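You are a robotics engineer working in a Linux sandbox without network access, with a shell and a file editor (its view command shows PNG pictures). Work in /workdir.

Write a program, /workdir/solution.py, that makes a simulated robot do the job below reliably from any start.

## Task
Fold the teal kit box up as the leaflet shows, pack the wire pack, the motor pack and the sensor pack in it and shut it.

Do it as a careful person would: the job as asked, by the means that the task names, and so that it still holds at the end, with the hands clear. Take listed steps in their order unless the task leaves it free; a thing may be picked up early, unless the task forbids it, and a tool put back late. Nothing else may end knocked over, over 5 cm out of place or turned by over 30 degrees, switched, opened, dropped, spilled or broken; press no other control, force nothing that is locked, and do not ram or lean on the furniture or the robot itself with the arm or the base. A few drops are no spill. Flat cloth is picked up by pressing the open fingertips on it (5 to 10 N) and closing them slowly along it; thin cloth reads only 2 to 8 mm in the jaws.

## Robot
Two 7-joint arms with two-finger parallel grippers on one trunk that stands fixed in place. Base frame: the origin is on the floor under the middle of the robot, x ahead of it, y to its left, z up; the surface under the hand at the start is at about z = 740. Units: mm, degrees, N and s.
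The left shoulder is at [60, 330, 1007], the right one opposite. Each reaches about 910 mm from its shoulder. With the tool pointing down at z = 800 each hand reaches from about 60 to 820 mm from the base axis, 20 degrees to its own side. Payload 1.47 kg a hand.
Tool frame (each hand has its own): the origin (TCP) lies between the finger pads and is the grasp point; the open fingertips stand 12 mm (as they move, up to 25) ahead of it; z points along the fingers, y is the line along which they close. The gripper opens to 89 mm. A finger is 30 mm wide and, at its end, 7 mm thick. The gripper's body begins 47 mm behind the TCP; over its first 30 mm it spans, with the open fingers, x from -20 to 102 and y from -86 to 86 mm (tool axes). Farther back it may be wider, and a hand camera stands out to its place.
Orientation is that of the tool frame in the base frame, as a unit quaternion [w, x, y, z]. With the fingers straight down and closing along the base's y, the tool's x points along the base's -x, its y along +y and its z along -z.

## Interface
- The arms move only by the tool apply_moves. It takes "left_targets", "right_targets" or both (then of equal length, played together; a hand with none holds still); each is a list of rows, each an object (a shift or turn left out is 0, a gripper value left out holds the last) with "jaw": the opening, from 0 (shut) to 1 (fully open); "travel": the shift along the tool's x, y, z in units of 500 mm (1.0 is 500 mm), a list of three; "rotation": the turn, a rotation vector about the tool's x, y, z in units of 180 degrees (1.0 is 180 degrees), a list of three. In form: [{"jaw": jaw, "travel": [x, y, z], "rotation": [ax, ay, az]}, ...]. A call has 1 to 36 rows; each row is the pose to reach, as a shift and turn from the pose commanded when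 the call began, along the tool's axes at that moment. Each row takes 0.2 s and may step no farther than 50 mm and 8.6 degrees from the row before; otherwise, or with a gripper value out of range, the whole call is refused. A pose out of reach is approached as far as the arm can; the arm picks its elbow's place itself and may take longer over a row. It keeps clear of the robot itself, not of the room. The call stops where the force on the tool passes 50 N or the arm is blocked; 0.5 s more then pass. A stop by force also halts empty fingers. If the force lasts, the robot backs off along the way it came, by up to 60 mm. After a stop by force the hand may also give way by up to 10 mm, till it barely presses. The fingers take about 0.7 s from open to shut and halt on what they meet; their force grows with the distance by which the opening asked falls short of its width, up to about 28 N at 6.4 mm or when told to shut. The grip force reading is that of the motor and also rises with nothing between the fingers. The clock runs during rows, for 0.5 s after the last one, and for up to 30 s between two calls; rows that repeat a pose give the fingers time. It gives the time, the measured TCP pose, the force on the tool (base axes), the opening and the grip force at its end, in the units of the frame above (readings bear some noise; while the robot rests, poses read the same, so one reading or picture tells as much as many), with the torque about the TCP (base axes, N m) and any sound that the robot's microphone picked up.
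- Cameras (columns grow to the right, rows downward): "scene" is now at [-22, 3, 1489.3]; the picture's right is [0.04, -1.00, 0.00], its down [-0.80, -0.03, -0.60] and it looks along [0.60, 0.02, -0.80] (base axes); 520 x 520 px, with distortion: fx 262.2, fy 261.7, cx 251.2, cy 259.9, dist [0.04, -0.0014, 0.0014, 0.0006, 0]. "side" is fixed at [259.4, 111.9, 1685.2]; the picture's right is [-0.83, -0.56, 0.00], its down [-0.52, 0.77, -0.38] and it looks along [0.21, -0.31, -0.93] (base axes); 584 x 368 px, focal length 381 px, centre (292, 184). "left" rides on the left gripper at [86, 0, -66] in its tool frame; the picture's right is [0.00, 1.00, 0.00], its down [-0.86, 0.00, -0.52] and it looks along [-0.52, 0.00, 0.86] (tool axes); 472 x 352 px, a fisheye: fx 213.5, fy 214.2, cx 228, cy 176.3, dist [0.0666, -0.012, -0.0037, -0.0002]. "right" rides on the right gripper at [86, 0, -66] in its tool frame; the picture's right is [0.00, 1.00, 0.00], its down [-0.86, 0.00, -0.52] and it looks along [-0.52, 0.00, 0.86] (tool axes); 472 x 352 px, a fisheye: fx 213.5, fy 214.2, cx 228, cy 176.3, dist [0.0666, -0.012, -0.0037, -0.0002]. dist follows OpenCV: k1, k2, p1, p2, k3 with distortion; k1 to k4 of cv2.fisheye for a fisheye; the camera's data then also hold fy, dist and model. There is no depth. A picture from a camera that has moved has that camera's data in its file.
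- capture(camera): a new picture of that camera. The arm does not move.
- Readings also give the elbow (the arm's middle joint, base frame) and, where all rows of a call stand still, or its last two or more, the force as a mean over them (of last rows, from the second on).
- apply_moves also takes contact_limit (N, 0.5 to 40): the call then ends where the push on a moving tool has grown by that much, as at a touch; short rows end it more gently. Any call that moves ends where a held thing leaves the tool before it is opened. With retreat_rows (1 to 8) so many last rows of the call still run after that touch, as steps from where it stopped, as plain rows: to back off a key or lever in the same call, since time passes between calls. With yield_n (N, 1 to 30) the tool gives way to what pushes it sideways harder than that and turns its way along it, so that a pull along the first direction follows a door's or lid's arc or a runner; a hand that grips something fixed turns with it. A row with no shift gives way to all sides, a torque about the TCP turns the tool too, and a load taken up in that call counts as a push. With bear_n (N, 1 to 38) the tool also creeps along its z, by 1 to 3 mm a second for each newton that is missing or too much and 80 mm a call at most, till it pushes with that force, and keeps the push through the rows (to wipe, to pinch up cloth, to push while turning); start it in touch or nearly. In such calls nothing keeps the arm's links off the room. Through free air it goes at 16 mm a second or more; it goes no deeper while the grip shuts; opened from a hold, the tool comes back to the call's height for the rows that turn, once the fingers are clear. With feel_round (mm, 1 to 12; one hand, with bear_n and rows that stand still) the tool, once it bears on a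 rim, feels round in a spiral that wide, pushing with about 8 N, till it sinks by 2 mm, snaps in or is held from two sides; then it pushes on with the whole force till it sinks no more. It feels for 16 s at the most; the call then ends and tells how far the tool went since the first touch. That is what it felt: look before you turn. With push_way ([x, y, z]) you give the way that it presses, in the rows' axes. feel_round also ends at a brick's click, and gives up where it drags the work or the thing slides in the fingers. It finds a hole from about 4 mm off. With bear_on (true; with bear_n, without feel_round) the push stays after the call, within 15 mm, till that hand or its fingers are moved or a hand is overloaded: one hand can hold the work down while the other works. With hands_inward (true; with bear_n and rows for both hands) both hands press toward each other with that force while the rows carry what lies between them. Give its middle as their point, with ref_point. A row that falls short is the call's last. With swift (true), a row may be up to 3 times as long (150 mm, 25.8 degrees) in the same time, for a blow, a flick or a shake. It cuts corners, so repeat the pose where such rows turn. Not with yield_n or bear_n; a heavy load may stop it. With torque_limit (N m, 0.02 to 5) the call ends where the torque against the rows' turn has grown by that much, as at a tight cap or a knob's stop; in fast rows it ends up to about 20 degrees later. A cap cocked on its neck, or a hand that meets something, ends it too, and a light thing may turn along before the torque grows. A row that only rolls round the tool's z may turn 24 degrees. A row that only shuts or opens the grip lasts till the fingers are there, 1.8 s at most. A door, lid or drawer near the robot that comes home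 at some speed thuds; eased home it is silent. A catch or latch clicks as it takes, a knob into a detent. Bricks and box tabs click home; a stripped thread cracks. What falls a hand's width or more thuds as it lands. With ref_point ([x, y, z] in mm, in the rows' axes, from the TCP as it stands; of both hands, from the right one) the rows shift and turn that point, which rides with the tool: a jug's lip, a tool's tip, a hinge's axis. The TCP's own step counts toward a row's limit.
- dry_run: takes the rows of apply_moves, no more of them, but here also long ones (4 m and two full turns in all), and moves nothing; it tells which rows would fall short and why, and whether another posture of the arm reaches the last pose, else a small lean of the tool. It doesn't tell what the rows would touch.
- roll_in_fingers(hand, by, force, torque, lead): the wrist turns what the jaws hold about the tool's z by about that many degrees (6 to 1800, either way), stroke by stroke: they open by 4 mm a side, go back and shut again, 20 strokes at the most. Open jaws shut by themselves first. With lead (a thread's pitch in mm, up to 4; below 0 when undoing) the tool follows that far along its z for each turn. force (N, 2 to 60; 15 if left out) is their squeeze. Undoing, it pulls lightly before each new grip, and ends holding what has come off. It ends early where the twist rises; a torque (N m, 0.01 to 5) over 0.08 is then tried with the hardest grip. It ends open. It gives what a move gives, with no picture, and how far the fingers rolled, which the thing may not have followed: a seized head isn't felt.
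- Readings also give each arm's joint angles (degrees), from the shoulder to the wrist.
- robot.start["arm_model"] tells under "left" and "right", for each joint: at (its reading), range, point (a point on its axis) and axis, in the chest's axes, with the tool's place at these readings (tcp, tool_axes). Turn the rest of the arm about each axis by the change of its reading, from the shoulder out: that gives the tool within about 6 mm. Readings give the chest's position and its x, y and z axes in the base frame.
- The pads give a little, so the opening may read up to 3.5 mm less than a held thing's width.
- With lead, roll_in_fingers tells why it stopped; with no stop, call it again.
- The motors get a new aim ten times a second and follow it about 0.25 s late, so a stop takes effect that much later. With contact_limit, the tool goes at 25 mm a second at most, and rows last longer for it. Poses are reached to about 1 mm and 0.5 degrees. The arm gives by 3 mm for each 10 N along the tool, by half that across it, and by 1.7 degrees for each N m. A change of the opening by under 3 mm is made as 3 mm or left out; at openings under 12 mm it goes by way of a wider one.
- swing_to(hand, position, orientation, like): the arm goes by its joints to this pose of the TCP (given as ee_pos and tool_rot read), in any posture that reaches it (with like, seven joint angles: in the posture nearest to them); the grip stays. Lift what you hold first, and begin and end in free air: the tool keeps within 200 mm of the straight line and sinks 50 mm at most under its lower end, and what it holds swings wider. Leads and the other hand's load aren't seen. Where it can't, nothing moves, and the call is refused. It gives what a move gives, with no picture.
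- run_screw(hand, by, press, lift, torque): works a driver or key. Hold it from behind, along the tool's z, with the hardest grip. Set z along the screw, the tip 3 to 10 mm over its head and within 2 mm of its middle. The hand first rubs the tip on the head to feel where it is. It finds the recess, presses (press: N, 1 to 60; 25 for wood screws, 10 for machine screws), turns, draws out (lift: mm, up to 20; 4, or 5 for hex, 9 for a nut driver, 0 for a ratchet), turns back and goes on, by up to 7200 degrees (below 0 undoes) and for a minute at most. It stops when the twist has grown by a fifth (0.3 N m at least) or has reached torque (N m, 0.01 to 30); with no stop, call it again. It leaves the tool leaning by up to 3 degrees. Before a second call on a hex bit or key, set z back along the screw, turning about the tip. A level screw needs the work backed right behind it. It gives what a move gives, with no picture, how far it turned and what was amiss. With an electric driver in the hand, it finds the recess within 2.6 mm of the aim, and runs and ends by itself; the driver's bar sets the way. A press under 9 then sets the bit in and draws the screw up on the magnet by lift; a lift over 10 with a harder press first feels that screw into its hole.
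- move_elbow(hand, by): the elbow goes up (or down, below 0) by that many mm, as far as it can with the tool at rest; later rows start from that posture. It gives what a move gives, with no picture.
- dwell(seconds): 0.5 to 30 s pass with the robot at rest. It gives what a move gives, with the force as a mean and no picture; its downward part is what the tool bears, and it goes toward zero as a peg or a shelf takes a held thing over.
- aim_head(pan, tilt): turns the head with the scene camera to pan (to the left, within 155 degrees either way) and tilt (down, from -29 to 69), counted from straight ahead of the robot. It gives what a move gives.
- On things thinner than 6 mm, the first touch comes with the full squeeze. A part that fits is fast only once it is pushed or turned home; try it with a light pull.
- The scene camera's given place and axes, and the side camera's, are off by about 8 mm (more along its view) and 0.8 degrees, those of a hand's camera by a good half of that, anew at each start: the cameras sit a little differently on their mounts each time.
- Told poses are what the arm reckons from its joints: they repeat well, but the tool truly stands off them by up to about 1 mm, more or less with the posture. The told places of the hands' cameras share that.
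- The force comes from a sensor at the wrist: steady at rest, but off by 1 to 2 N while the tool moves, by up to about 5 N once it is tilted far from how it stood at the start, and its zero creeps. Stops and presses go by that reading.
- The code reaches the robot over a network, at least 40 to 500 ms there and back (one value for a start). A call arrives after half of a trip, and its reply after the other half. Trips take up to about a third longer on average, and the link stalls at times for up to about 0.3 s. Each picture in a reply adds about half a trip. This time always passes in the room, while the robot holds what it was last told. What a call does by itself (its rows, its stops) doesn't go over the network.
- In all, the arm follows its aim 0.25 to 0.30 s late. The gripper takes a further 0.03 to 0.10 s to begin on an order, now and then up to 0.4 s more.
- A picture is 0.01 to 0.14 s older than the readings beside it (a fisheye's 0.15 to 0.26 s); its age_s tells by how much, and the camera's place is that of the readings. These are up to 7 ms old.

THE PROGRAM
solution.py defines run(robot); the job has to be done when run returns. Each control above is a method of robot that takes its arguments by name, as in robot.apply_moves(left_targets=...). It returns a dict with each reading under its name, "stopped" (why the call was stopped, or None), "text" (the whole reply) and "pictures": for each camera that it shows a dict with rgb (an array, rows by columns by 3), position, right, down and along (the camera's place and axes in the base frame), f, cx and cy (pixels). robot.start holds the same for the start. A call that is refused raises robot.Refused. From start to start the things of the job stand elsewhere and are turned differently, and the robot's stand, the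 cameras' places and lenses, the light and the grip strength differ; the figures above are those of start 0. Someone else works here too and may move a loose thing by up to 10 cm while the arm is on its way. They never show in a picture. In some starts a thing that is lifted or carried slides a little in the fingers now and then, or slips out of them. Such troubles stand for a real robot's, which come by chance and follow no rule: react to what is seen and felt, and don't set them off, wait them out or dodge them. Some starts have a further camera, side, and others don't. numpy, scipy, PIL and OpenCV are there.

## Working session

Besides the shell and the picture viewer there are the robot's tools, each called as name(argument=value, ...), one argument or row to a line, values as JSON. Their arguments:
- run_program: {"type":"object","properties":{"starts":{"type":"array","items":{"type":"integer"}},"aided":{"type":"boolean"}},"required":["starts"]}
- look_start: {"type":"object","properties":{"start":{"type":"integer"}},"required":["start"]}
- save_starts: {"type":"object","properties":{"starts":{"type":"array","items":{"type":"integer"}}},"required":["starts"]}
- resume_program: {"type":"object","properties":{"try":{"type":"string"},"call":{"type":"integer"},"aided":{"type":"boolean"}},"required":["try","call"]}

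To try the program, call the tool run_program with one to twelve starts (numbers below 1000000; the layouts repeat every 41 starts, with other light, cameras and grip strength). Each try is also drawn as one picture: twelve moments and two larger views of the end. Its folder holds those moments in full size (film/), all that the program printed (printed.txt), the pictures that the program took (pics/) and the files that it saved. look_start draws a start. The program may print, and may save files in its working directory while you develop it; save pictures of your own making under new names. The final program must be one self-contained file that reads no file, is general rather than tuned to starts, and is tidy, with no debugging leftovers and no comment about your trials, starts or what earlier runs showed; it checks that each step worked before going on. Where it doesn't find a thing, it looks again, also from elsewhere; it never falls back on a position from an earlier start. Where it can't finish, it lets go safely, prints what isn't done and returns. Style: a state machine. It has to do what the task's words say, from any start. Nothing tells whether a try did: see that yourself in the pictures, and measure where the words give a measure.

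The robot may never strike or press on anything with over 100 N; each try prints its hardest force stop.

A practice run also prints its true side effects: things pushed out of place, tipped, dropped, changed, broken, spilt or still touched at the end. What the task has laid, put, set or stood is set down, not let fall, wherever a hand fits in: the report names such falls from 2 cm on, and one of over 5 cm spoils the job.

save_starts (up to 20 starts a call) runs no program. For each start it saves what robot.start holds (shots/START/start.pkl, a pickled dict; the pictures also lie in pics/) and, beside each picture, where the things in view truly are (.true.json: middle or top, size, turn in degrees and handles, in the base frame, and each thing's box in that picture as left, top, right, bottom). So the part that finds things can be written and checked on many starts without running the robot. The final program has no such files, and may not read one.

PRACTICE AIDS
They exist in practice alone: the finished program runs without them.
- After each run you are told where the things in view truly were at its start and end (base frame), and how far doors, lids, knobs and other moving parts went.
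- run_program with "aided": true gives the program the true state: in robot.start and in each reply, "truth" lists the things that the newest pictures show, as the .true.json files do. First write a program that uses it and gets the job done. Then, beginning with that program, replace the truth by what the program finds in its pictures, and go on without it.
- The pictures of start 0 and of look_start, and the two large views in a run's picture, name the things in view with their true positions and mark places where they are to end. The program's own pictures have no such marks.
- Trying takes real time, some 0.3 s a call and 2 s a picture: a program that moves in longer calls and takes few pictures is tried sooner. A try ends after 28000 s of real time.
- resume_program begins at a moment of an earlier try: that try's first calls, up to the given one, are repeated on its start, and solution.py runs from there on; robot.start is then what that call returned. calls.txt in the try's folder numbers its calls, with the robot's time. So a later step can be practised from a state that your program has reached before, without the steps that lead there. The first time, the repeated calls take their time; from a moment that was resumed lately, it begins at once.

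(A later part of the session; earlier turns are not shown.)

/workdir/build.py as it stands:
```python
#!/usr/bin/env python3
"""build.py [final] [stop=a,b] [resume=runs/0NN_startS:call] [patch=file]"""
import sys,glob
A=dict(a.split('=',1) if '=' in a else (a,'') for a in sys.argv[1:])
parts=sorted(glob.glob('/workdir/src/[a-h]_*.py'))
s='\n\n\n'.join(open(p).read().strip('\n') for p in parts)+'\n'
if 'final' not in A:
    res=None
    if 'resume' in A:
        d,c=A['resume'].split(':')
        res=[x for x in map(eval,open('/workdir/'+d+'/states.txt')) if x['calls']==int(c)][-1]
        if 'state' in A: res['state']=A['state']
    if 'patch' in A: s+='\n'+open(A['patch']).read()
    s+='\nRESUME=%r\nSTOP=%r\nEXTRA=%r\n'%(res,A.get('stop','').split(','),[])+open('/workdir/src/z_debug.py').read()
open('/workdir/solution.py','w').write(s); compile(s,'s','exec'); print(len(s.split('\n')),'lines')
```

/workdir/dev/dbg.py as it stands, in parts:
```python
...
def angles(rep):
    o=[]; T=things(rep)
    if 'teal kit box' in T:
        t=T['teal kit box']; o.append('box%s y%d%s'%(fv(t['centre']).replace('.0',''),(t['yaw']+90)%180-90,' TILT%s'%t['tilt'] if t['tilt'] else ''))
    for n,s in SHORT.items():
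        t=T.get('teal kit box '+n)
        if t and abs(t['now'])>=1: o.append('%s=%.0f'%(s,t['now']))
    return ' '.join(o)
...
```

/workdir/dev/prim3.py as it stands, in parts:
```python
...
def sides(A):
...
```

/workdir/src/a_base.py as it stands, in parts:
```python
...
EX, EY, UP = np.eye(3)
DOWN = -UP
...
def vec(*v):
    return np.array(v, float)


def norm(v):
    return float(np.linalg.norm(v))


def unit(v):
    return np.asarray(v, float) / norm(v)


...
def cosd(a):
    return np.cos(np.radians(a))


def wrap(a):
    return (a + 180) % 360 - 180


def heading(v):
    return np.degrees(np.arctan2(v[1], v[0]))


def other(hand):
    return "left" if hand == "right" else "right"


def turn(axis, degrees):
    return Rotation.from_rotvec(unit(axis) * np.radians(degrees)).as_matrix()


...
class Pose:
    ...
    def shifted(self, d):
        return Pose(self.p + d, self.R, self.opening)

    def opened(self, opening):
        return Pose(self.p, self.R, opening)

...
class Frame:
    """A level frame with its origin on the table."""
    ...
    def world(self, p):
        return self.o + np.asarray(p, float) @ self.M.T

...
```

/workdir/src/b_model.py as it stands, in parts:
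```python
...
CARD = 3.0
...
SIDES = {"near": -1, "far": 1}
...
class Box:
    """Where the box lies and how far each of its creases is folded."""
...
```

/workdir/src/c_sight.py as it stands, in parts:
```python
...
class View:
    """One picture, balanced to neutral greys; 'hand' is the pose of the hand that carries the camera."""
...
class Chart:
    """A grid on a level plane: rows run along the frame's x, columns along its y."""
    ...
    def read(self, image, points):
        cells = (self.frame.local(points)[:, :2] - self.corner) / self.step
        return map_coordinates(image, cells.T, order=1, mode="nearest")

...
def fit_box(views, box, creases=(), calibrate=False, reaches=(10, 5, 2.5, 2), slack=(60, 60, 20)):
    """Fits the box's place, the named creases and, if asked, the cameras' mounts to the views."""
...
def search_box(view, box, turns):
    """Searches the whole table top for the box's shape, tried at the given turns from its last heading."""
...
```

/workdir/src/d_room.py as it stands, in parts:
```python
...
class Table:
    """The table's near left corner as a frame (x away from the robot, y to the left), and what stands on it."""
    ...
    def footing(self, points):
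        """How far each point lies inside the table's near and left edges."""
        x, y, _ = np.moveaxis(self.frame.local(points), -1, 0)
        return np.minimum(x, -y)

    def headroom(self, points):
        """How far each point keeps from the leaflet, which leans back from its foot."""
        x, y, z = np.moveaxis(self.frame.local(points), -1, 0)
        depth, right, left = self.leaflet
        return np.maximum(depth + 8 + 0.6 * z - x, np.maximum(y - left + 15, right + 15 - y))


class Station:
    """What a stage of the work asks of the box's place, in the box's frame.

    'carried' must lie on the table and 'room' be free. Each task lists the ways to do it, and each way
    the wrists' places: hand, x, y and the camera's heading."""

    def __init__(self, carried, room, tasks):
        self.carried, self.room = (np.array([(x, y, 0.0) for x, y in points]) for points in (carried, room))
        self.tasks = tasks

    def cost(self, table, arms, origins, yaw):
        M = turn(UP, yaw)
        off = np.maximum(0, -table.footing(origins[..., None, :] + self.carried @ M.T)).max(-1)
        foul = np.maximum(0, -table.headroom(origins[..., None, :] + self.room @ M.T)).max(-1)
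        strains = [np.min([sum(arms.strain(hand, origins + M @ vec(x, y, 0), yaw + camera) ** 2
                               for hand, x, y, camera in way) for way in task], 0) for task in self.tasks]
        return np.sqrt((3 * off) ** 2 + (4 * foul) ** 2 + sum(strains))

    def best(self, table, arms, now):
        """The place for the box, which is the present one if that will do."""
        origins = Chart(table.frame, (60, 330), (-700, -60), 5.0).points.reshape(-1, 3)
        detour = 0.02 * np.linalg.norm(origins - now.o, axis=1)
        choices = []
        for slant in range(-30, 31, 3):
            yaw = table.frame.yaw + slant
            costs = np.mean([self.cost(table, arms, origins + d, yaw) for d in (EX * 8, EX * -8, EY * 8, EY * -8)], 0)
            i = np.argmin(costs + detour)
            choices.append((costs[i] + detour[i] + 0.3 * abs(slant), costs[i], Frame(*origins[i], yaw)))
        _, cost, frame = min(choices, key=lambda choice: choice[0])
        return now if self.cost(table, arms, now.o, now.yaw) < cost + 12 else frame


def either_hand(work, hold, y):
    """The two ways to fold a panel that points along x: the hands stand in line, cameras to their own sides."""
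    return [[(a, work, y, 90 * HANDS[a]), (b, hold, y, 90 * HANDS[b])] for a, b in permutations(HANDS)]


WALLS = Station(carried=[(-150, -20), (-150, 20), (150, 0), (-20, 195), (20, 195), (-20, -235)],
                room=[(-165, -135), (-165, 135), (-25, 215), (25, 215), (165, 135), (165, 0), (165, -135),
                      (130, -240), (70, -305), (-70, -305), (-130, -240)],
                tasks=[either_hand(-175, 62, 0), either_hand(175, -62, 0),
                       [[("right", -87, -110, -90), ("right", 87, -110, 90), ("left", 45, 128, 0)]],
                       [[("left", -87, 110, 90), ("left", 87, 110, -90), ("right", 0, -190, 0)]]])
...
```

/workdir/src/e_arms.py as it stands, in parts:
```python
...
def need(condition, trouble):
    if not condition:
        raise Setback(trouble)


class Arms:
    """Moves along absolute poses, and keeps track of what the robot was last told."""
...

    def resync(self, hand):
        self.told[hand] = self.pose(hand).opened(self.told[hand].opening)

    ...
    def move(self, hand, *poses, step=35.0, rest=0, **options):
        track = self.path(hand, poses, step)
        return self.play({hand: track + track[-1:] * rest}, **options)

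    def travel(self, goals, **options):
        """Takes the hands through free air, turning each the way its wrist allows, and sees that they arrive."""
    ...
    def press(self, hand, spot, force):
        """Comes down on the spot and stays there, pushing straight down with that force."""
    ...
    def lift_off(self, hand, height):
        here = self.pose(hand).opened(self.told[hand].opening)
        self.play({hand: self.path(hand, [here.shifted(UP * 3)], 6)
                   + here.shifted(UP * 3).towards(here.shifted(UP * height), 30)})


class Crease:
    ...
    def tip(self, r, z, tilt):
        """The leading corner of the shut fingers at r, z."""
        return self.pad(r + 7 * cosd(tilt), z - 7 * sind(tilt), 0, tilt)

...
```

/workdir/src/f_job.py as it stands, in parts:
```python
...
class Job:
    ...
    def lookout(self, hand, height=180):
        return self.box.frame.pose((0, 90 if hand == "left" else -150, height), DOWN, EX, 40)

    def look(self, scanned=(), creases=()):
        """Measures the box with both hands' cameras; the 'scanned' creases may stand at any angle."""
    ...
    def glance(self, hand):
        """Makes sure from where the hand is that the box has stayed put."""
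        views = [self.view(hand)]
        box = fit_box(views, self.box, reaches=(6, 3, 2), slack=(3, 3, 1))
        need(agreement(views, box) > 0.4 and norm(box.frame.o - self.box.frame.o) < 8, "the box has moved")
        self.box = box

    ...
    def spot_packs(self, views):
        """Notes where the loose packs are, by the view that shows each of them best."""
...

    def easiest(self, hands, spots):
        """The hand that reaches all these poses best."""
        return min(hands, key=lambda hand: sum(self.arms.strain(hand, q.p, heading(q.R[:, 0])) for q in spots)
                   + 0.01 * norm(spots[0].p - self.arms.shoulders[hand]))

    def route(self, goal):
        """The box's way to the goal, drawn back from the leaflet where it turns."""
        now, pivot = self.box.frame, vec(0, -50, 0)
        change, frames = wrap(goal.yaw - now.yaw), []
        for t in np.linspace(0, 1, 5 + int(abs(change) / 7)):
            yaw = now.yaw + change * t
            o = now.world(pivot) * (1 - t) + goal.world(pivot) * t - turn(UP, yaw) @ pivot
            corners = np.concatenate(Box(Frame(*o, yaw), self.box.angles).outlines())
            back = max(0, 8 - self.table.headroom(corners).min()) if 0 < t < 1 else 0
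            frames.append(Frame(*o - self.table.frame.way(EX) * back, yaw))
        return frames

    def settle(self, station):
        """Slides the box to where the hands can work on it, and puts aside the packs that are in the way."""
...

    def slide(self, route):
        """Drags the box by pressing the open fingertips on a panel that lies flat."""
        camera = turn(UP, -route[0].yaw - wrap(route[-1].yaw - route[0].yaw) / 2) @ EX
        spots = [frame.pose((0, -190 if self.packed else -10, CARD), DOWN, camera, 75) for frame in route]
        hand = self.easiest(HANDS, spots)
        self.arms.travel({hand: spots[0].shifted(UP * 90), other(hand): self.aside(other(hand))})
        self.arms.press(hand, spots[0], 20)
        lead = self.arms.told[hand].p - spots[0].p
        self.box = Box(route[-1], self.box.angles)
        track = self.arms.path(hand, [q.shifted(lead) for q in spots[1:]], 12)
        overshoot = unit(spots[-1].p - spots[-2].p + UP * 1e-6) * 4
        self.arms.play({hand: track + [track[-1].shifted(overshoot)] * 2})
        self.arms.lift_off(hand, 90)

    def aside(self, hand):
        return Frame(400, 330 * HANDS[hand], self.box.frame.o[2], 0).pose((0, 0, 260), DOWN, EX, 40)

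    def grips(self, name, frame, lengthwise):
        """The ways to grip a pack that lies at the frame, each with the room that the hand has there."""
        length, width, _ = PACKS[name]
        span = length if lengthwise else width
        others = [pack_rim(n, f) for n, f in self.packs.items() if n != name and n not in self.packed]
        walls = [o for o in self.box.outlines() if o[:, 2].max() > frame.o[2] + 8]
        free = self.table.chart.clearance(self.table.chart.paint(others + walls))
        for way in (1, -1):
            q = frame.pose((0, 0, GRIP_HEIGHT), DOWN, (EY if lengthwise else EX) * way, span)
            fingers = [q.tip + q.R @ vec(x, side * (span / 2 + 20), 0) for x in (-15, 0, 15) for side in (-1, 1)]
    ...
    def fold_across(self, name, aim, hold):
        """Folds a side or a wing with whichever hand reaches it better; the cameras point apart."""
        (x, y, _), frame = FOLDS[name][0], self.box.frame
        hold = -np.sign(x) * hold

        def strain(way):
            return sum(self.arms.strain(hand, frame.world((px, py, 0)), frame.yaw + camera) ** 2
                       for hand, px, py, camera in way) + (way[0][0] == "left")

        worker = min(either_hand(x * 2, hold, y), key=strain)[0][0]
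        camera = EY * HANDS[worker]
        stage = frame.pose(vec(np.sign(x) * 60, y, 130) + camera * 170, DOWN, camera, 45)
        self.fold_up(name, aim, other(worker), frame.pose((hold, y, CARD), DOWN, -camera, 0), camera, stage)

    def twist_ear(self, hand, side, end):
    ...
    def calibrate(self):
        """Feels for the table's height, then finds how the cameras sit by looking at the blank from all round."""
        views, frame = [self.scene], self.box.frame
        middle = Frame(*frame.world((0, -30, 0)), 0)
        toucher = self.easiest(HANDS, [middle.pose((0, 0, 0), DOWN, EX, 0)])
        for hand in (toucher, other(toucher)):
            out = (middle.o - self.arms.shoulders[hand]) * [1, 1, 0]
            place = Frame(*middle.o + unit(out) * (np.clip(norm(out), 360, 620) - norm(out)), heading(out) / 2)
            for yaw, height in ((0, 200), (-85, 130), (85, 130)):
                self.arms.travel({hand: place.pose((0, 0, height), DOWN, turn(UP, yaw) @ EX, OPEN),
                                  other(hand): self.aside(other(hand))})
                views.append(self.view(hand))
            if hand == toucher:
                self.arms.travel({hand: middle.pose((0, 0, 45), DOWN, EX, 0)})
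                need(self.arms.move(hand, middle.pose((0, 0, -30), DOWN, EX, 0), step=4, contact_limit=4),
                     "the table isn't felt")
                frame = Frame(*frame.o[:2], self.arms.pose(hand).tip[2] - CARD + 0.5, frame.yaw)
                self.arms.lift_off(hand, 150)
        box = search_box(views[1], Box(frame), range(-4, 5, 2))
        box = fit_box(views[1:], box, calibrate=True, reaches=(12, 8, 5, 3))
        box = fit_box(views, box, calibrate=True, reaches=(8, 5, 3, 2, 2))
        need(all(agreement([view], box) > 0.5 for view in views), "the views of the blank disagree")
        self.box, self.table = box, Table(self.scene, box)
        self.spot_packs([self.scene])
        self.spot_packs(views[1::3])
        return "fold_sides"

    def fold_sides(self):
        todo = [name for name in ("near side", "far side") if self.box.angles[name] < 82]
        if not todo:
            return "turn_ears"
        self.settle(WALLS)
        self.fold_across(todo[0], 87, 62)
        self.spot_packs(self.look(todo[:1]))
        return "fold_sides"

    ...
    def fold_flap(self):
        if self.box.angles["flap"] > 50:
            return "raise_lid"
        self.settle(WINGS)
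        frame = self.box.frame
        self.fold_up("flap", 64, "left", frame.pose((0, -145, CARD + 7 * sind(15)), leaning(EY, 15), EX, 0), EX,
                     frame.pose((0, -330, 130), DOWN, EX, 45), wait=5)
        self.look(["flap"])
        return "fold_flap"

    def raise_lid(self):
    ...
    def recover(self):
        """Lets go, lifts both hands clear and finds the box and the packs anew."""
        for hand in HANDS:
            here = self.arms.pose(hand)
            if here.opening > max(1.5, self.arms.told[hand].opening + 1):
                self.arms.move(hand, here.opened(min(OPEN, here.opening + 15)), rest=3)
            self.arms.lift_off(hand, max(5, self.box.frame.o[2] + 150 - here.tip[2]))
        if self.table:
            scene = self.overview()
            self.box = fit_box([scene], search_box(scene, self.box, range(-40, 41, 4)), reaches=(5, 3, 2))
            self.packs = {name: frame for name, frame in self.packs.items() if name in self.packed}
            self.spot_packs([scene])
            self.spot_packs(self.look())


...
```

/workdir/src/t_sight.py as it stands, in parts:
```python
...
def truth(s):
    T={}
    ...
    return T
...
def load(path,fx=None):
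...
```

```bash
cd /workdir; ./L; cat runs/035*/trace.txt | cut -c1-150
```

```text
== 035_start27
fold_sides #23 54s
END 105s cpu 0s NS=0.2 NBE=0.1 NFE=0.1 FS=0.1 FWG=0.1 FBE=0.1 FFE=0.1
#24 fold_sides L(-5 -528 259) F(0 -0 -0) o40 R(1 -10 62) F(-0 0 0) o0 | b(-1 -2 0) 
#25 fold_sides R(0 -10 9) F(-0 0 0) o0 | b(-1 -2 0) 
#26 fold_sides R(0 -10 7) F(0 0 0) o0 | b(-1 -2 0) 
#27 fold_sides R(0 -9 3) F(3 -0 10) o0 | b(-1 -2 0) 
#28 fold_sides R(0 -9 3) F(1 1 13) o0 | b(-1 -2 0) 
#29 fold_sides R(0 -9 3) F(-0 0 14) o0 | b(-1 -2 0) 
#30 fold_sides R(2 -9 3) F(-5 1 13) o0 | b(5 -3 -0) 
#31 fold_sides R(5 -9 3) F(-5 1 12) o0 | b(11 -4 -0) 
#32 fold_sides R(8 -10 3) F(-5 2 13) o0 | b(19 -6 -1) 
#33 fold_sides R(7 -10 63) F(-0 1 0) o0 | b(19 -6 -1) 
#34 fold_sides R(-1 -10 62) F(-0 0 0) o60 | b(19 -6 -1) 
#35 fold_sides R(0 -10 9) F(0 0 0) o60 | b(19 -6 -1) 
#36 fold_sides R(0 -10 8) F(-0 1 0) o60 | b(19 -6 -1) 
#37 fold_sides R(1 -10 3) F(3 1 10) o62 | b(19 -6 -0) 
#38 fold_sides R(1 -10 3) F(0 0 12) o62 | b(19 -6 -0) 
#39 fold_sides R(1 -10 3) F(1 0 15) o62 | b(19 -6 -0) 
#40 fold_sides R(-1 -9 2) F(-2 3 14) o62 | b(20 -6 -1) 
#41 fold_sides R(-1 -8 2) F(-2 3 13) o63 | b(20 -6 -1) 
#42 fold_sides R(0 -9 1) F(-1 2 11) o63 | b(20 -6 -1) 
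#43 fold_sides R(1 -9 54) F(0 0 0) o60 | b(20 -6 -1) 
#44 fold_sides L(-16 -524 259) F(-0 0 0) o40 R(0 -8 61) F(0 0 0) o60 | b(20 -6 -1) 
#45 fold_sides L(-0 -114 63) F(-0 0 -0) o0 R(0 75 63) F(-0 0 0) o0 | b(20 -6 -1) 
#46 fold_sides L(-1 -115 11) F(0 0 0) o0 | b(20 -6 -1) 
#47 fold_sides R(-1 75 12) F(-0 0 0) o0 | b(20 -6 -1) 
#48 fold_sides L(1 -116 3) F(2 -3 11) o0 R(1 75 3) F(2 1 13) o0 | b(20 -6 -1) 
#49 fold_sides L(12 -116 3) F(-4 -1 9) o0 R(-5 74 3) F(6 2 16) o0 | b(18 -6 2) 
#50 fold_sides L(23 -114 3) F(-4 -1 9) o0 R(-11 73 3) F(6 1 16) o0 | b(18 -6 7) 
#51 fold_sides L(35 -111 3) F(-5 -1 9) o0 R(-19 71 3) F(7 2 16) o0 | b(18 -5 11) 
#52 fold_sides L(46 -107 3) F(-4 -2 10) o0 R(-25 69 3) F(6 2 16) o0 | b(17 -5 16) 
```

```bash
cd /workdir; python - <<'E'
s=open('/workdir/src/d_room.py').read()
a=s.index('class Station:')
s=s[:a]+'''class Station:
    """What a stage of the work asks of the box's place, in the box's frame.

    'carried' must lie on the table and 'room' be free. Each task lists the ways to do it, and each way
    the wrists' places: hand, x, y and the camera's heading. A station that isn't 'turned' keeps the box's heading."""

    def __init__(self, carried, room, tasks, turned=True):
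        self.carried, self.room = (np.array([(x, y, 0.0) for x, y in points]) for points in (carried, room))
        self.tasks, self.turned = tasks, turned

    def cost(self, table, arms, origins, yaw):
        M, slant = turn(UP, yaw), abs(wrap(yaw - table.frame.yaw))
        off = np.maximum(0, -table.footing(origins[..., None, :] + self.carried @ M.T)).max(-1)
        foul = np.maximum(0, -table.headroom(origins[..., None, :] + self.room @ M.T)).max(-1)
        strains = [np.min([arms.effort(way, origins, yaw) for way in task], 0) for task in self.tasks]
        return np.sqrt((3 * off) ** 2 + (4 * foul) ** 2 + sum(strains)) + 5 * self.turned * max(0, slant - 33)

    def best(self, table, arms, now):
        """The place for the box, which is the present one if that will do."""
        origins = Chart(table.frame, (60, 330), (-700, -60), 5.0).points.reshape(-1, 3)
        detour = (0.02 if self.turned else 0.3) * np.linalg.norm(origins - now.o, axis=1)
        choices = []
        for yaw in table.frame.yaw + np.arange(-30, 31, 3) if self.turned else [now.yaw]:
            costs = np.mean([self.cost(table, arms, origins + d, yaw) for d in (EX * 8, EX * -8, EY * 8, EY * -8)], 0)
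            i = np.argmin(costs + detour)
            choices.append((costs[i] + detour[i] + 0.3 * abs(yaw - table.frame.yaw), costs[i], Frame(*origins[i], yaw)))
        _, cost, frame = min(choices, key=lambda choice: choice[0])
        return now if self.cost(table, arms, now.o, now.yaw) < cost + (12 if self.turned else 30) else frame


def either_hand(work, hold, y):
    """The two ways to fold a panel that points along x: the hands stand in line, cameras to their own sides."""
    return [[(a, work, y, 90 * HANDS[a]), (b, hold, y, 90 * HANDS[b])] for a, b in permutations(HANDS)]


FIRST_SIDE = {f"{side} side": Station(carried=[(150 * sx, -12), (150 * sx, 12), (-70 * sx, 0)],
                                      room=[(160 * sx, -20), (160 * sx, 20), (130 * sx, 0)],
                                      tasks=[either_hand(175 * sx, -62 * sx, 0)], turned=False)
              for side, sx in SIDES.items()}
'''+s[s.index('WALLS = Station('):]
open('/workdir/src/d_room.py','w').write(s)

s=open('/workdir/src/e_arms.py').read()
s=s.replace('''    def resync(self, hand):''','''    def effort(self, way, origins, yaw):
        """The strain of a way to do a task, with the box at these origins and that heading."""
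        return sum(self.strain(hand, origins + turn(UP, yaw) @ vec(x, y, 0), wrap(2 * yaw) / 2 + camera) ** 2
                   for hand, x, y, camera in way)

    def resync(self, hand):''',1)
open('/workdir/src/e_arms.py','w').write(s)

s=open('/workdir/src/f_job.py').read()
a=s.index('    def easiest('); b=s.index('    def route(')
s=s[:a]+'''    def easiest(self, choices):
        """Of pairs of a hand and its poses, the one that is easiest to reach."""
        def effort(choice):
            hand, poses = choice
            headings = np.unwrap([heading(q.R[:, 0]) for q in poses], period=360)
            return (max(self.arms.strain(hand, q.p, h) for q, h in zip(poses, headings))
                    + 0.03 * np.abs(headings).max() + 0.01 * norm(poses[0].p - self.arms.shoulders[hand]))
        return min(choices, key=effort)

'''+s[b:]
a=s.index('    def slide('); b=s.index('    def aside(')
s=s[:a]+'''    def slide(self, route):
        """Slides the box by a standing side wall; while there is none, drags it under the fingertips."""
        walls = [sx for side, sx in SIDES.items() if self.box.angles[f"{side} side"] > 70]
        if walls:
            hand, poses = self.easiest([(hand, [f.pose((87.5 * sx, 0, 30), DOWN, EY * way, CARD) for f in route])
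                                        for hand in HANDS for sx in walls for way in (1, -1)])
            self.arms.travel({hand: poses[0].opened(30).shifted(UP * 70), other(hand): self.aside(other(hand))})
            self.glance(hand)
            need(not self.arms.move(hand, poses[0].opened(30), step=25, contact_limit=5), "a finger landed on the wall")
            self.arms.move(hand, poses[0].opened(0), rest=3)
            need(1 < self.arms.pose(hand).opening < 6, "the grip on the wall failed")
            self.box = Box(route[-1], self.box.angles)
            self.arms.move(hand, *[q.opened(0).shifted(UP * 0.5) for q in poses], poses[-1].opened(0), step=15, rest=1)
            self.arms.move(hand, poses[-1].opened(30), rest=2)
        else:
            spot = Frame(*route[0].o, 0).pose((0, 0, CARD), DOWN, EX, 0)
            hand, _ = self.easiest([(hand, [spot]) for hand in HANDS])
            self.arms.travel({hand: spot.shifted(UP * 70), other(hand): self.aside(other(hand))})
            self.arms.press(hand, spot, 14)
            way = route[-1].o - route[0].o
            stroke = unit(way) * min(1.5 * norm(way) + 4, 100)
            self.box = Box(Frame(*route[0].o + stroke * 0.6, route[0].yaw), self.box.angles)
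            self.arms.move(hand, self.arms.told[hand].shifted(stroke), step=5, rest=1)
        self.arms.lift_off(hand, 80)

'''+s[b:]
a=s.index('        def strain(way):'); b=s.index('        stage = frame.pose(vec(np.sign(x)')
s=s[:a].rstrip('\n')+'''
        worker = min(either_hand(x * 2, hold, y),
                     key=lambda way: self.arms.effort(way, frame.o, frame.yaw) + (way[0][0] == "left"))[0][0]
        camera = EY * HANDS[worker] * np.sign(cosd(frame.yaw))
'''+s[b:]
s=s.replace('toucher = self.easiest(HANDS, [middle.pose((0, 0, 0), DOWN, EX, 0)])','toucher, _ = self.easiest([(hand, [middle.pose((0, 0, 0), DOWN, EX, 0)]) for hand in HANDS])')
s=s.replace('''        self.settle(WALLS)
        self.fold_across(todo[0], 87, 62)
        self.spot_packs(self.look(todo[:1]))
''','''        frame = self.box.frame
        name = min(todo, key=lambda n: FIRST_SIDE[n].cost(self.table, self.arms, frame.o, frame.yaw))
        self.settle(WALLS if len(todo) == 1 else FIRST_SIDE[name])
        self.fold_across(name, 87, 62)
        self.spot_packs(self.look([name]))
''')
s=s.replace('''        return self.box.frame.pose((0, 90 if hand == "left" else -150, height), DOWN, EX, 40)''','''        frame = Frame(*self.box.frame.world((0, -30, 0)), wrap(2 * self.box.frame.yaw) / 2)
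        pose = frame.pose((0, 120 * HANDS[hand], height), DOWN, EX, 40)
        return pose.shifted(self.arms.into_reach(hand, pose.p))''')
s=s.replace('''            out = (middle.o - self.arms.shoulders[hand]) * [1, 1, 0]
            place = Frame(*middle.o + unit(out) * (np.clip(norm(out), 360, 620) - norm(out)), heading(out) / 2)
''','''            place = Frame(*middle.o + self.arms.into_reach(hand, middle.o),
                          heading(middle.o - self.arms.shoulders[hand]) / 2)
''')
s=s.replace('self.arms.pose(hand).tip[2] - CARD + 0.5','self.arms.pose(hand).tip[2] - CARD')
s=s.replace("""            self.box = fit_box([scene], search_box(scene, self.box, range(-40, 41, 4)), reaches=(5, 3, 2))""","""            self.box = fit_box([scene], search_box(scene, self.box, range(0, 360, 5)), reaches=(5, 3, 2))""")
open('/workdir/src/f_job.py','w').write(s)
s=open('/workdir/src/e_arms.py').read()
s=s.replace('''    def effort(self, way''','''    def into_reach(self, hand, point):
        """The level shift that brings a point well within the hand's reach."""
        out = (point - self.shoulders[hand]) * [1, 1, 0]
        return unit(out) * (np.clip(norm(out), 330, 630) - norm(out))

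    def effort(self, way''',1)
open('/workdir/src/e_arms.py','w').write(s)
E
cat > src/t4.py <<'E'
exec(open('/workdir/src/t_sight.py').read())
class R: pass
o=''
for s in (list(map(int,sys.argv[1:])) or range(41)):
    r=pickle.load(open('/workdir/shots/%d/start.pkl'%s,'rb')); T=truth(s); R.start=r; A=Arms(R)
    fx={c:np.zeros(6) for c in ('left','right','scene')}
    v=View('scene',r['pictures']['scene'],fx)
    b=search_box(v,Box(Frame(400,0,740,0)),range(0,360,5)); b=fit_box([v],b,reaches=(5,3,2))
    t=Table(v,b)
    if s==1: t.leaflet=(332,-716,-232)
    f=b.frame; c=[S.cost(t,A,f.o,f.yaw) for S in FIRST_SIDE.values()]
    g=list(FIRST_SIDE.values())[int(np.argmin(c))].best(t,A,f)
    o+='%d:%.0f/%.0f%s  '%(s,*c,'' if g is f else str((g.o-f.o)[:2].round()))
print(o)
E
python src/t4.py; ./build.py stop=roll_front
```

```text
0:115/0  1:46/161[-47. -14.]  2:88/11  3:0/101  4:0/0  5:0/0  6:0/0  7:0/18  8:0/34  9:103/0  10:43/0  11:12/0  12:0/0  13:0/0  14:0/75  15:0/5  16:107/9  17:0/0  18:0/0  19:7/0  20:3/0  21:171/68[ 17. 102.]  22:0/0  23:0/12  24:0/0  25:0/0  26:7/0  27:0/19  28:0/0  29:59/20  30:7/0  31:0/6  32:76/0  33:0/0  34:3/1  35:50/0  36:0/0  37:40/0  38:21/0  39:0/0  40:14/0  
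1509 lines
```

run_program(
  starts=[1,27,19,21,13],
  aided=true,
)

```text
start 1: the program ran to its end; ended at 135 s after 76 calls; force stops 0; side effects: none; picture: runs/036_start1/film.png
truly, at the start (base frame, mm): teal kit box middle [639.0, -108.0, 741.0], turned -166.0 degrees; wire pack middle [368.0, 58.0, 749.0], turned 1.0 degrees; teal kit box inside top [639.0, -109.0, 743.0], turned -166.0 degrees; motor pack middle [432.0, -7.0, 751.0], turned 42.0 degrees; sensor pack middle [522.0, 158.0, 749.0], turned 118.0 degrees; teal kit box right side middle [530.0, -135.0, 741.0], turned to -0.0 degrees (shut 90.0, open 0.0); teal kit box right back ear middle [553.0, -229.0, 741.0], turned to 0.0 degrees (shut 90.0, open 0.0); teal kit box right front ear middle [506.0, -40.0, 741.0], turned to -0.0 degrees (shut 90.0, open 0.0); ceiling light key middle [770.0, 275.0, 1100.0], slid to -0.0 (shut 0.0, open 2.0); teal kit box right lid wing middle [587.0, -319.0, 741.0], turned to 0.0 degrees (shut 90.0, open 0.0); teal kit box back wall middle [662.0, -202.0, 741.0], turned to -0.0 degrees (shut 90.0, open 0.0); teal kit box front wall middle [615.0, -13.0, 741.0], turned to -0.0 degrees (shut 90.0, open 0.0); teal kit box wall top middle [608.0, 15.0, 741.0], turned to -0.0 degrees (shut 90.0, open 0.0); teal kit box inner wall middle [601.0, 42.0, 741.0], turned to -0.0 degrees (shut 90.0, open 0.0); door lever middle [503.0, 589.0, 1021.0], turned to -0.0 degrees (shut 0.0, open 40.0); teal kit box lid middle [685.0, -291.0, 741.0], turned to -0.0 degrees (shut 90.0, open 0.0)
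truly, at the end (base frame, mm): teal kit box middle [638.0, -108.0, 741.0], turned -166.0 degrees; wire pack middle [368.0, 58.0, 749.0], turned 1.0 degrees; teal kit box inside top [638.0, -109.0, 743.0], turned -166.0 degrees; motor pack middle [432.0, -7.0, 751.0], turned 42.0 degrees; sensor pack middle [522.0, 158.0, 749.0], turned 118.0 degrees; teal kit box front wall middle [614.0, -13.0, 742.0], turned to 0.0 degrees (shut 90.0, open 0.0); teal kit box wall top middle [607.0, 15.0, 742.0], turned to -0.0 degrees (shut 90.0, open 0.0); teal kit box lid middle [684.0, -291.0, 742.0], turned to 0.0 degrees (shut 90.0, open 0.0); teal kit box inner wall middle [600.0, 42.0, 742.0], turned to -0.0 degrees (shut 90.0, open 0.0); teal kit box back wall middle [662.0, -202.0, 741.0], turned to 0.0 degrees (shut 90.0, open 0.0); teal kit box right front ear middle [506.0, -40.0, 742.0], turned to 0.0 degrees (shut 90.0, open 0.0); teal kit box left lid wing middle [783.0, -270.0, 742.0], turned to 0.0 degrees (shut 90.0, open 0.0); teal kit box right lid wing middle [587.0, -319.0, 742.0], turned to -0.0 degrees (shut 90.0, open 0.0); teal kit box left back ear middle [770.0, -174.0, 742.0], turned to 0.1 degrees (shut 90.0, open 0.0); teal kit box right back ear middle [553.0, -229.0, 742.0], turned to 0.1 degrees (shut 90.0, open 0.0); teal kit box lid flap middle [705.0, -376.0, 742.0], turned to -0.0 degrees (shut 90.0, open 0.0)
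truly, parts that move: teal kit box right side turns from 90 (shut) to 0 (open) degrees: -0 at the start, -0 to -0 on the way, 0 at the end; teal kit box right back ear turns from 90 (shut) to 0 (open) degrees: 0 at the start, 0 to 0.1 on the way, 0.1 at the end; teal kit box right front ear turns from 90 (shut) to 0 (open) degrees: -0 at the start, -0 to -0 on the way, 0 at the end; ceiling light key slides from 0 (shut) to 2 (open) mm: -0 at the start, -0 to -0 on the way, -0 at the end; teal kit box right lid wing turns from 90 (shut) to 0 (open) degrees: 0 at the start, 0 to 0 on the way, -0 at the end; teal kit box back wall turns from 90 (shut) to 0 (open) degrees: -0 at the start, -0 to 0.1 on the way, 0 at the end; teal kit box front wall turns from 90 (shut) to 0 (open) degrees: -0 at the start, -0 to -0 on the way, 0 at the end; teal kit box wall top turns from 90 (shut) to 0 (open) degrees: -0 at the start, -0 to -0 on the way, -0 at the end
fold_sides: a hand can't get to its place
fold_sides: a hand can't get to its place
fold_sides: a hand can't get to its place
Not done: stopped at fold_sides.

start 27: the program ran to its end; ended at 400 s after 165 calls; force stops 0; side effects: none; picture: runs/036_start27/film.png
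truly, at the start (base frame, mm): teal kit box middle [493.0, -189.0, 741.0], turned 11.0 degrees; wire pack middle [570.0, 184.0, 749.0], turned 166.0 degrees; teal kit box inside top [493.0, -187.0, 743.0], turned 11.0 degrees; motor pack middle [427.0, 217.0, 751.0], turned -24.0 degrees; sensor pack middle [737.0, 186.0, 749.0], turned -125.0 degrees; teal kit box back wall middle [475.0, -93.0, 741.0], turned to -0.0 degrees (shut 90.0, open 0.0); teal kit box left back ear middle [365.0, -115.0, 741.0], turned to 0.0 degrees (shut 90.0, open 0.0); teal kit box left side middle [383.0, -210.0, 741.0], turned to -0.0 degrees (shut 90.0, open 0.0); teal kit box lid middle [457.0, -3.0, 741.0], turned to 0.0 degrees (shut 90.0, open 0.0); teal kit box left lid wing middle [357.0, -19.0, 741.0], turned to 0.0 degrees (shut 90.0, open 0.0); teal kit box lid flap middle [441.0, 83.0, 741.0], turned to 0.0 degrees (shut 90.0, open 0.0); teal kit box right back ear middle [585.0, -73.0, 741.0], turned to 0.0 degrees (shut 90.0, open 0.0); teal kit box front wall middle [511.0, -284.0, 741.0], turned to -0.0 degrees (shut 90.0, open 0.0); teal kit box right side middle [603.0, -168.0, 741.0], turned to -0.0 degrees (shut 90.0, open 0.0); teal kit box left front ear middle [401.0, -305.0, 741.0], turned to -0.0 degrees (shut 90.0, open 0.0); teal kit box wall top middle [516.0, -313.0, 741.0], turned to -0.0 degrees (shut 90.0, open 0.0)
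truly, at the end (base frame, mm): teal kit box middle [487.0, -181.0, 742.0], turned -180.0 degrees; wire pack middle [570.0, 184.0, 749.0], turned 166.0 degrees; teal kit box inside top [487.0, -183.0, 743.0], turned -180.0 degrees; motor pack middle [427.0, 217.0, 751.0], turned -24.0 degrees; sensor pack middle [737.0, 186.0, 749.0], turned -125.0 degrees; teal kit box right front ear middle [421.0, -115.0, 775.0], turned to 93.6 degrees (shut 90.0, open 0.0); teal kit box left front ear middle [549.0, -109.0, 771.0], turned to 82.9 degrees (shut 90.0, open 0.0); teal kit box right back ear middle [420.0, -253.0, 775.0], turned to 83.8 degrees (shut 90.0, open 0.0); teal kit box left back ear middle [550.0, -252.0, 771.0], turned to 83.4 degrees (shut 90.0, open 0.0); teal kit box front wall middle [487.0, -84.0, 742.0], turned to 0.1 degrees (shut 90.0, open 0.0); teal kit box wall top middle [487.0, -55.0, 742.0], turned to 0.0 degrees (shut 90.0, open 0.0); teal kit box lid middle [488.0, -370.0, 742.0], turned to 0.0 degrees (shut 90.0, open 0.0); teal kit box back wall middle [488.0, -278.0, 742.0], turned to -0.0 degrees (shut 90.0, open 0.0); teal kit box inner wall middle [487.0, -26.0, 742.0], turned to -0.0 degrees (shut 90.0, open 0.0); teal kit box left side middle [578.0, -181.0, 767.0], turned to 81.7 degrees (shut 90.0, open 0.0); teal kit box right side middle [393.0, -181.0, 766.0], turned to 71.7 degrees (shut 90.0, open 0.0)
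truly, parts that move: teal kit box back wall turns from 90 (shut) to 0 (open) degrees: -0 at the start, -0.3 to 0.3 on the way, -0 at the end; teal kit box left back ear turns from 90 (shut) to 0 (open) degrees: 0 at the start, -19.7 to 147.4 on the way, 83.4 at the end; teal kit box left side turns from 90 (shut) to 0 (open) degrees: -0 at the start, -0 to 143.2 on the way, 81.7 at the end; teal kit box lid turns from 90 (shut) to 0 (open) degrees: 0 at the start, -0.1 to 0.2 on the way, 0 at the end; teal kit box left lid wing turns from 90 (shut) to 0 (open) degrees: 0 at the start, 0 to 0.2 on the way, 0.2 at the end; teal kit box lid flap turns from 90 (shut) to 0 (open) degrees: 0 at the start, 0 to 0.1 on the way, 0.1 at the end; teal kit box right back ear turns from 90 (shut) to 0 (open) degrees: 0 at the start, -25.8 to 148.3 on the way, 83.8 at the end; teal kit box front wall turns from 90 (shut) to 0 (open) degrees: -0 at the start, -0 to 0.2 on the way, 0.1 at the end

start 19: the program ran to its end; ended at 342 s after 162 calls; force stops 0; side effects: none; picture: runs/036_start19/film.png
truly, at the start (base frame, mm): teal kit box middle [378.0, -149.0, 741.0], turned -178.0 degrees; wire pack middle [371.0, 103.0, 749.0], turned -121.0 degrees; teal kit box inside top [378.0, -150.0, 743.0], turned -178.0 degrees; motor pack middle [258.0, 87.0, 751.0], turned -88.0 degrees; sensor pack middle [516.0, 93.0, 749.0], turned -121.0 degrees; teal kit box back wall middle [380.0, -246.0, 741.0], turned to -0.0 degrees (shut 90.0, open 0.0); teal kit box left side middle [490.0, -146.0, 741.0], turned to -0.0 degrees (shut 90.0, open 0.0); teal kit box left back ear middle [492.0, -242.0, 741.0], turned to 0.0 degrees (shut 90.0, open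 0.0); teal kit box front wall middle [375.0, -51.0, 741.0], turned to -0.0 degrees (shut 90.0, open 0.0); teal kit box lid middle [383.0, -338.0, 741.0], turned to -0.0 degrees (shut 90.0, open 0.0); teal kit box left front ear middle [487.0, -48.0, 741.0], turned to -0.0 degrees (shut 90.0, open 0.0); teal kit box left lid wing middle [484.0, -338.0, 741.0], turned to 0.0 degrees (shut 90.0, open 0.0); teal kit box right side middle [266.0, -152.0, 741.0], turned to -0.0 degrees (shut 90.0, open 0.0); teal kit box right back ear middle [268.0, -248.0, 741.0], turned to 0.0 degrees (shut 90.0, open 0.0); teal kit box wall top middle [374.0, -23.0, 741.0], turned to -0.0 degrees (shut 90.0, open 0.0); box leaflet middle [632.0, -381.0, 873.0], turned -94.0 degrees
truly, at the end (base frame, mm): teal kit box middle [428.0, -35.0, 742.0], turned 153.0 degrees; wire pack middle [390.0, -510.0, 749.0], turned 180.0 degrees; teal kit box inside top [427.0, -37.0, 743.0], turned 153.0 degrees; motor pack middle [258.0, 87.0, 751.0], turned -88.0 degrees; sensor pack middle [636.0, 111.0, 749.0], turned -90.0 degrees; teal kit box left front ear middle [516.0, 1.0, 771.0], turned to 82.1 degrees (shut 90.0, open 0.0); teal kit box right front ear middle [406.0, 57.0, 771.0], turned to 82.3 degrees (shut 90.0, open 0.0); teal kit box left back ear middle [451.0, -129.0, 771.0], turned to 81.1 degrees (shut 90.0, open 0.0); teal kit box right back ear middle [340.0, -71.0, 771.0], turned to 82.5 degrees (shut 90.0, open 0.0); teal kit box front wall middle [472.0, 51.0, 742.0], turned to 0.0 degrees (shut 90.0, open 0.0); teal kit box lid middle [342.0, -204.0, 742.0], turned to 0.0 degrees (shut 90.0, open 0.0); teal kit box wall top middle [485.0, 77.0, 742.0], turned to 0.0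 degrees (shut 90.0, open 0.0); teal kit box back wall middle [384.0, -122.0, 742.0], turned to -0.0 degrees (shut 90.0, open 0.0); teal kit box inner wall middle [498.0, 103.0, 742.0], turned to -0.0 degrees (shut 90.0, open 0.0); teal kit box left side middle [509.0, -76.0, 767.0], turned to 80.4 degrees (shut 90.0, open 0.0); teal kit box right side middle [348.0, 6.0, 767.0], turned to 82.3 degrees (shut 90.0, open 0.0)
truly, parts that move: teal kit box back wall turns from 90 (shut) to 0 (open) degrees: -0 at the start, -0.2 to 0.2 on the way, -0 at the end; teal kit box left side turns from 90 (shut) to 0 (open) degrees: -0 at the start, -0 to 144.4 on the way, 80.4 at the end; teal kit box left back ear turns from 90 (shut) to 0 (open) degrees: 0 at the start, -22.9 to 145.3 on the way, 81.1 at the end; teal kit box front wall turns from 90 (shut) to 0 (open) degrees: -0 at the start, -0 to 0.2 on the way, 0 at the end; teal kit box lid turns from 90 (shut) to 0 (open) degrees: -0 at the start, -0.1 to 0.1 on the way, 0 at the end; teal kit box left front ear turns from 90 (shut) to 0 (open) degrees: -0 at the start, -23 to 147 on the way, 82.1 at the end; teal kit box left lid wing turns from 90 (shut) to 0 (open) degrees: 0 at the start, 0 to 0.2 on the way, 0.2 at the end; teal kit box right side turns from 90 (shut) to 0 (open) degrees: -0 at the start, -0 to 144.6 on the way, 82.3 at the end

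start 21: the program ran to its end; ended at 124 s after 53 calls; force stops 1, the hardest at 53 N; side effects: none; picture: runs/036_start21/film.png
truly, at the start (base frame, mm): teal kit box middle [377.0, -262.0, 741.0], turned -157.0 degrees; wire pack middle [336.0, 66.0, 749.0], turned -146.0 degrees; teal kit box inside top [378.0, -264.0, 743.0], turned -157.0 degrees; motor pack middle [455.0, 6.0, 751.0], turned 161.0 degrees; sensor pack middle [631.0, 22.0, 749.0], turned -63.0 degrees; teal kit box back wall middle [415.0, -352.0, 741.0], turned to -0.0 degrees (shut 90.0, open 0.0); teal kit box left back ear middle [518.0, -308.0, 741.0], turned to 0.0 degrees (shut 90.0, open 0.0); teal kit box lid middle [450.0, -437.0, 741.0], turned to -0.0 degrees (shut 90.0, open 0.0); teal kit box right back ear middle [311.0, -394.0, 741.0], turned to 0.0 degrees (shut 90.0, open 0.0); teal kit box left side middle [481.0, -219.0, 741.0], turned to -0.0 degrees (shut 90.0, open 0.0); teal kit box left front ear middle [443.0, -129.0, 741.0], turned to -0.0 degrees (shut 90.0, open 0.0); teal kit box left lid wing middle [545.0, -401.0, 741.0], turned to 0.0 degrees (shut 90.0, open 0.0); teal kit box right side middle [274.0, -305.0, 741.0], turned to -0.0 degrees (shut 90.0, open 0.0); ceiling light key middle [789.0, -50.0, 1100.0], slid to -0.0 (shut 0.0, open 2.0); teal kit box right lid wing middle [358.0, -478.0, 741.0], turned to 0.0 degrees (shut 90.0, open 0.0); box leaflet middle [692.0, -347.0, 873.0], turned -90.0 degrees
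truly, at the end (base frame, mm): teal kit box middle [378.0, -262.0, 741.0], turned -157.0 degrees; wire pack middle [336.0, 66.0, 749.0], turned -146.0 degrees; teal kit box inside top [379.0, -263.0, 743.0], turned -157.0 degrees; motor pack middle [455.0, 6.0, 751.0], turned 161.0 degrees; sensor pack middle [631.0, 22.0, 749.0], turned -63.0 degrees; teal kit box front wall middle [341.0, -172.0, 742.0], turned to -0.0 degrees (shut 90.0, open 0.0); teal kit box wall top middle [330.0, -145.0, 741.0], turned to -0.0 degrees (shut 90.0, open 0.0); teal kit box left side middle [482.0, -219.0, 742.0], turned to 0.0 degrees (shut 90.0, open 0.0); teal kit box left front ear middle [444.0, -129.0, 742.0], turned to -0.0 degrees (shut 90.0, open 0.0); teal kit box inner wall middle [319.0, -119.0, 741.0], turned to -0.0 degrees (shut 90.0, open 0.0); teal kit box back wall middle [415.0, -352.0, 742.0], turned to 0.0 degrees (shut 90.0, open 0.0); teal kit box right side middle [274.0, -305.0, 742.0], turned to 0.0 degrees (shut 90.0, open 0.0); teal kit box right front ear middle [237.0, -215.0, 742.0], turned to -0.0 degrees (shut 90.0, open 0.0); teal kit box left back ear middle [519.0, -308.0, 742.0], turned to 0.0 degrees (shut 90.0, open 0.0); teal kit box right back ear middle [312.0, -394.0, 742.0], turned to 0.0 degrees (shut 90.0, open 0.0); teal kit box lid middle [451.0, -437.0, 742.0], turned to -0.0 degrees (shut 90.0, open 0.0)
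truly, parts that move: teal kit box back wall turns from 90 (shut) to 0 (open) degrees: -0 at the start, -0 to -0 on the way, 0 at the end; teal kit box left back ear turns from 90 (shut) to 0 (open) degrees: 0 at the start, 0 to 0 on the way, 0 at the end; teal kit box lid turns from 90 (shut) to 0 (open) degrees: -0 at the start, -0 to -0 on the way, -0 at the end; teal kit box right back ear turns from 90 (shut) to 0 (open) degrees: 0 at the start, 0 to 0 on the way, 0 at the end; teal kit box left side turns from 90 (shut) to 0 (open) degrees: -0 at the start, -0 to -0 on the way, 0 at the end; teal kit box left front ear turns from 90 (shut) to 0 (open) degrees: -0 at the start, -0 to -0 on the way, -0 at the end; teal kit box left lid wing turns from 90 (shut) to 0 (open) degrees: 0 at the start, 0 to 0 on the way, 0 at the end; teal kit box right side turns from 90 (shut) to 0 (open) degrees: -0 at the start, -0 to -0 on the way, 0 at the end
calibrate: stopped in row 14 (left hand): the arm was blocked (hand on the other arm); the commanded pose is now the measured one
calibrate: stopped in row 14 (left hand): the arm was blocked (hand on the other arm); the commanded pose is now the measured one
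calibrate: stopped in row 14 (left hand): the force on the tool passed its limit at 53 N (the readings are from after the stop) (hand on the other arm); the commanded pose is now the measured one
Not done: stopped at calibrate.

start 13: the program ran to its end; ended at 109 s after 54 calls; force stops 0; side effects: none; picture: runs/036_start13/film.png
truly, at the start (base frame, mm): teal kit box middle [350.0, -269.0, 741.0], turned 174.0 degrees; wire pack middle [269.0, -21.0, 749.0], turned 84.0 degrees; teal kit box inside top [349.0, -271.0, 743.0], turned 174.0 degrees; motor pack middle [563.0, 5.0, 751.0], turned -145.0 degrees; sensor pack middle [379.0, 66.0, 749.0], turned 74.0 degrees; teal kit box left side middle [461.0, -282.0, 741.0], turned to -0.0 degrees (shut 90.0, open 0.0); box leaflet middle [639.0, -297.0, 873.0], turned -93.0 degrees; teal kit box left back ear middle [450.0, -378.0, 741.0], turned to 0.0 degrees (shut 90.0, open 0.0); teal kit box back wall middle [339.0, -366.0, 741.0], turned to -0.0 degrees (shut 90.0, open 0.0); teal kit box left front ear middle [472.0, -185.0, 741.0], turned to -0.0 degrees (shut 90.0, open 0.0); teal kit box left lid wing middle [429.0, -472.0, 741.0], turned to 0.0 degrees (shut 90.0, open 0.0); teal kit box front wall middle [361.0, -173.0, 741.0], turned to -0.0 degrees (shut 90.0, open 0.0); teal kit box lid middle [328.0, -458.0, 741.0], turned to -0.0 degrees (shut 90.0, open 0.0); teal kit box wall top middle [364.0, -144.0, 741.0], turned to -0.0 degrees (shut 90.0, open 0.0); teal kit box right side middle [238.0, -257.0, 741.0], turned to -0.0 degrees (shut 90.0, open 0.0); teal kit box right back ear middle [228.0, -353.0, 741.0], turned to 0.0 degrees (shut 90.0, open 0.0)
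truly, at the end (base frame, mm): teal kit box middle [350.0, -269.0, 741.0], turned 174.0 degrees; wire pack middle [269.0, -21.0, 749.0], turned 84.0 degrees; teal kit box inside top [350.0, -271.0, 743.0], turned 174.0 degrees; motor pack middle [563.0, 5.0, 751.0], turned -145.0 degrees; sensor pack middle [379.0, 66.0, 749.0], turned 74.0 degrees; teal kit box front wall middle [361.0, -172.0, 742.0], turned to -0.0 degrees (shut 90.0, open 0.0); teal kit box right side middle [239.0, -256.0, 742.0], turned to 0.0 degrees (shut 90.0, open 0.0); teal kit box wall top middle [364.0, -144.0, 741.0], turned to -0.0 degrees (shut 90.0, open 0.0); teal kit box right front ear middle [250.0, -160.0, 742.0], turned to -0.0 degrees (shut 90.0, open 0.0); teal kit box back wall middle [339.0, -366.0, 742.0], turned to 0.0 degrees (shut 90.0, open 0.0); teal kit box inner wall middle [368.0, -116.0, 741.0], turned to -0.0 degrees (shut 90.0, open 0.0); teal kit box left side middle [462.0, -282.0, 742.0], turned to 0.0 degrees (shut 90.0, open 0.0); teal kit box right back ear middle [228.0, -353.0, 742.0], turned to 0.1 degrees (shut 90.0, open 0.0); teal kit box left front ear middle [472.0, -185.0, 742.0], turned to -0.0 degrees (shut 90.0, open 0.0); teal kit box left back ear middle [451.0, -378.0, 742.0], turned to 0.1 degrees (shut 90.0, open 0.0); teal kit box lid middle [329.0, -457.0, 742.0], turned to -0.0 degrees (shut 90.0, open 0.0)
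truly, parts that move: teal kit box left side turns from 90 (shut) to 0 (open) degrees: -0 at the start, -0 to -0 on the way, 0 at the end; teal kit box left back ear turns from 90 (shut) to 0 (open) degrees: 0 at the start, 0 to 0.1 on the way, 0.1 at the end; teal kit box back wall turns from 90 (shut) to 0 (open) degrees: -0 at the start, -0 to -0 on the way, 0 at the end; teal kit box left front ear turns from 90 (shut) to 0 (open) degrees: -0 at the start, -0 to -0 on the way, -0 at the end; teal kit box left lid wing turns from 90 (shut) to 0 (open) degrees: 0 at the start, 0 to 0 on the way, -0 at the end; teal kit box front wall turns from 90 (shut) to 0 (open) degrees: -0 at the start, -0 to -0 on the way, -0 at the end; teal kit box lid turns from 90 (shut) to 0 (open) degrees: -0 at the start, -0 to -0 on the way, -0 at the end; teal kit box wall top turns from 90 (shut) to 0 (open) degrees: -0 at the start, -0 to -0 on the way, -0 at the end
calibrate: a hand can't get to its place
calibrate: a hand can't get to its place
calibrate: a hand can't get to its place
Not done: stopped at calibrate.
```

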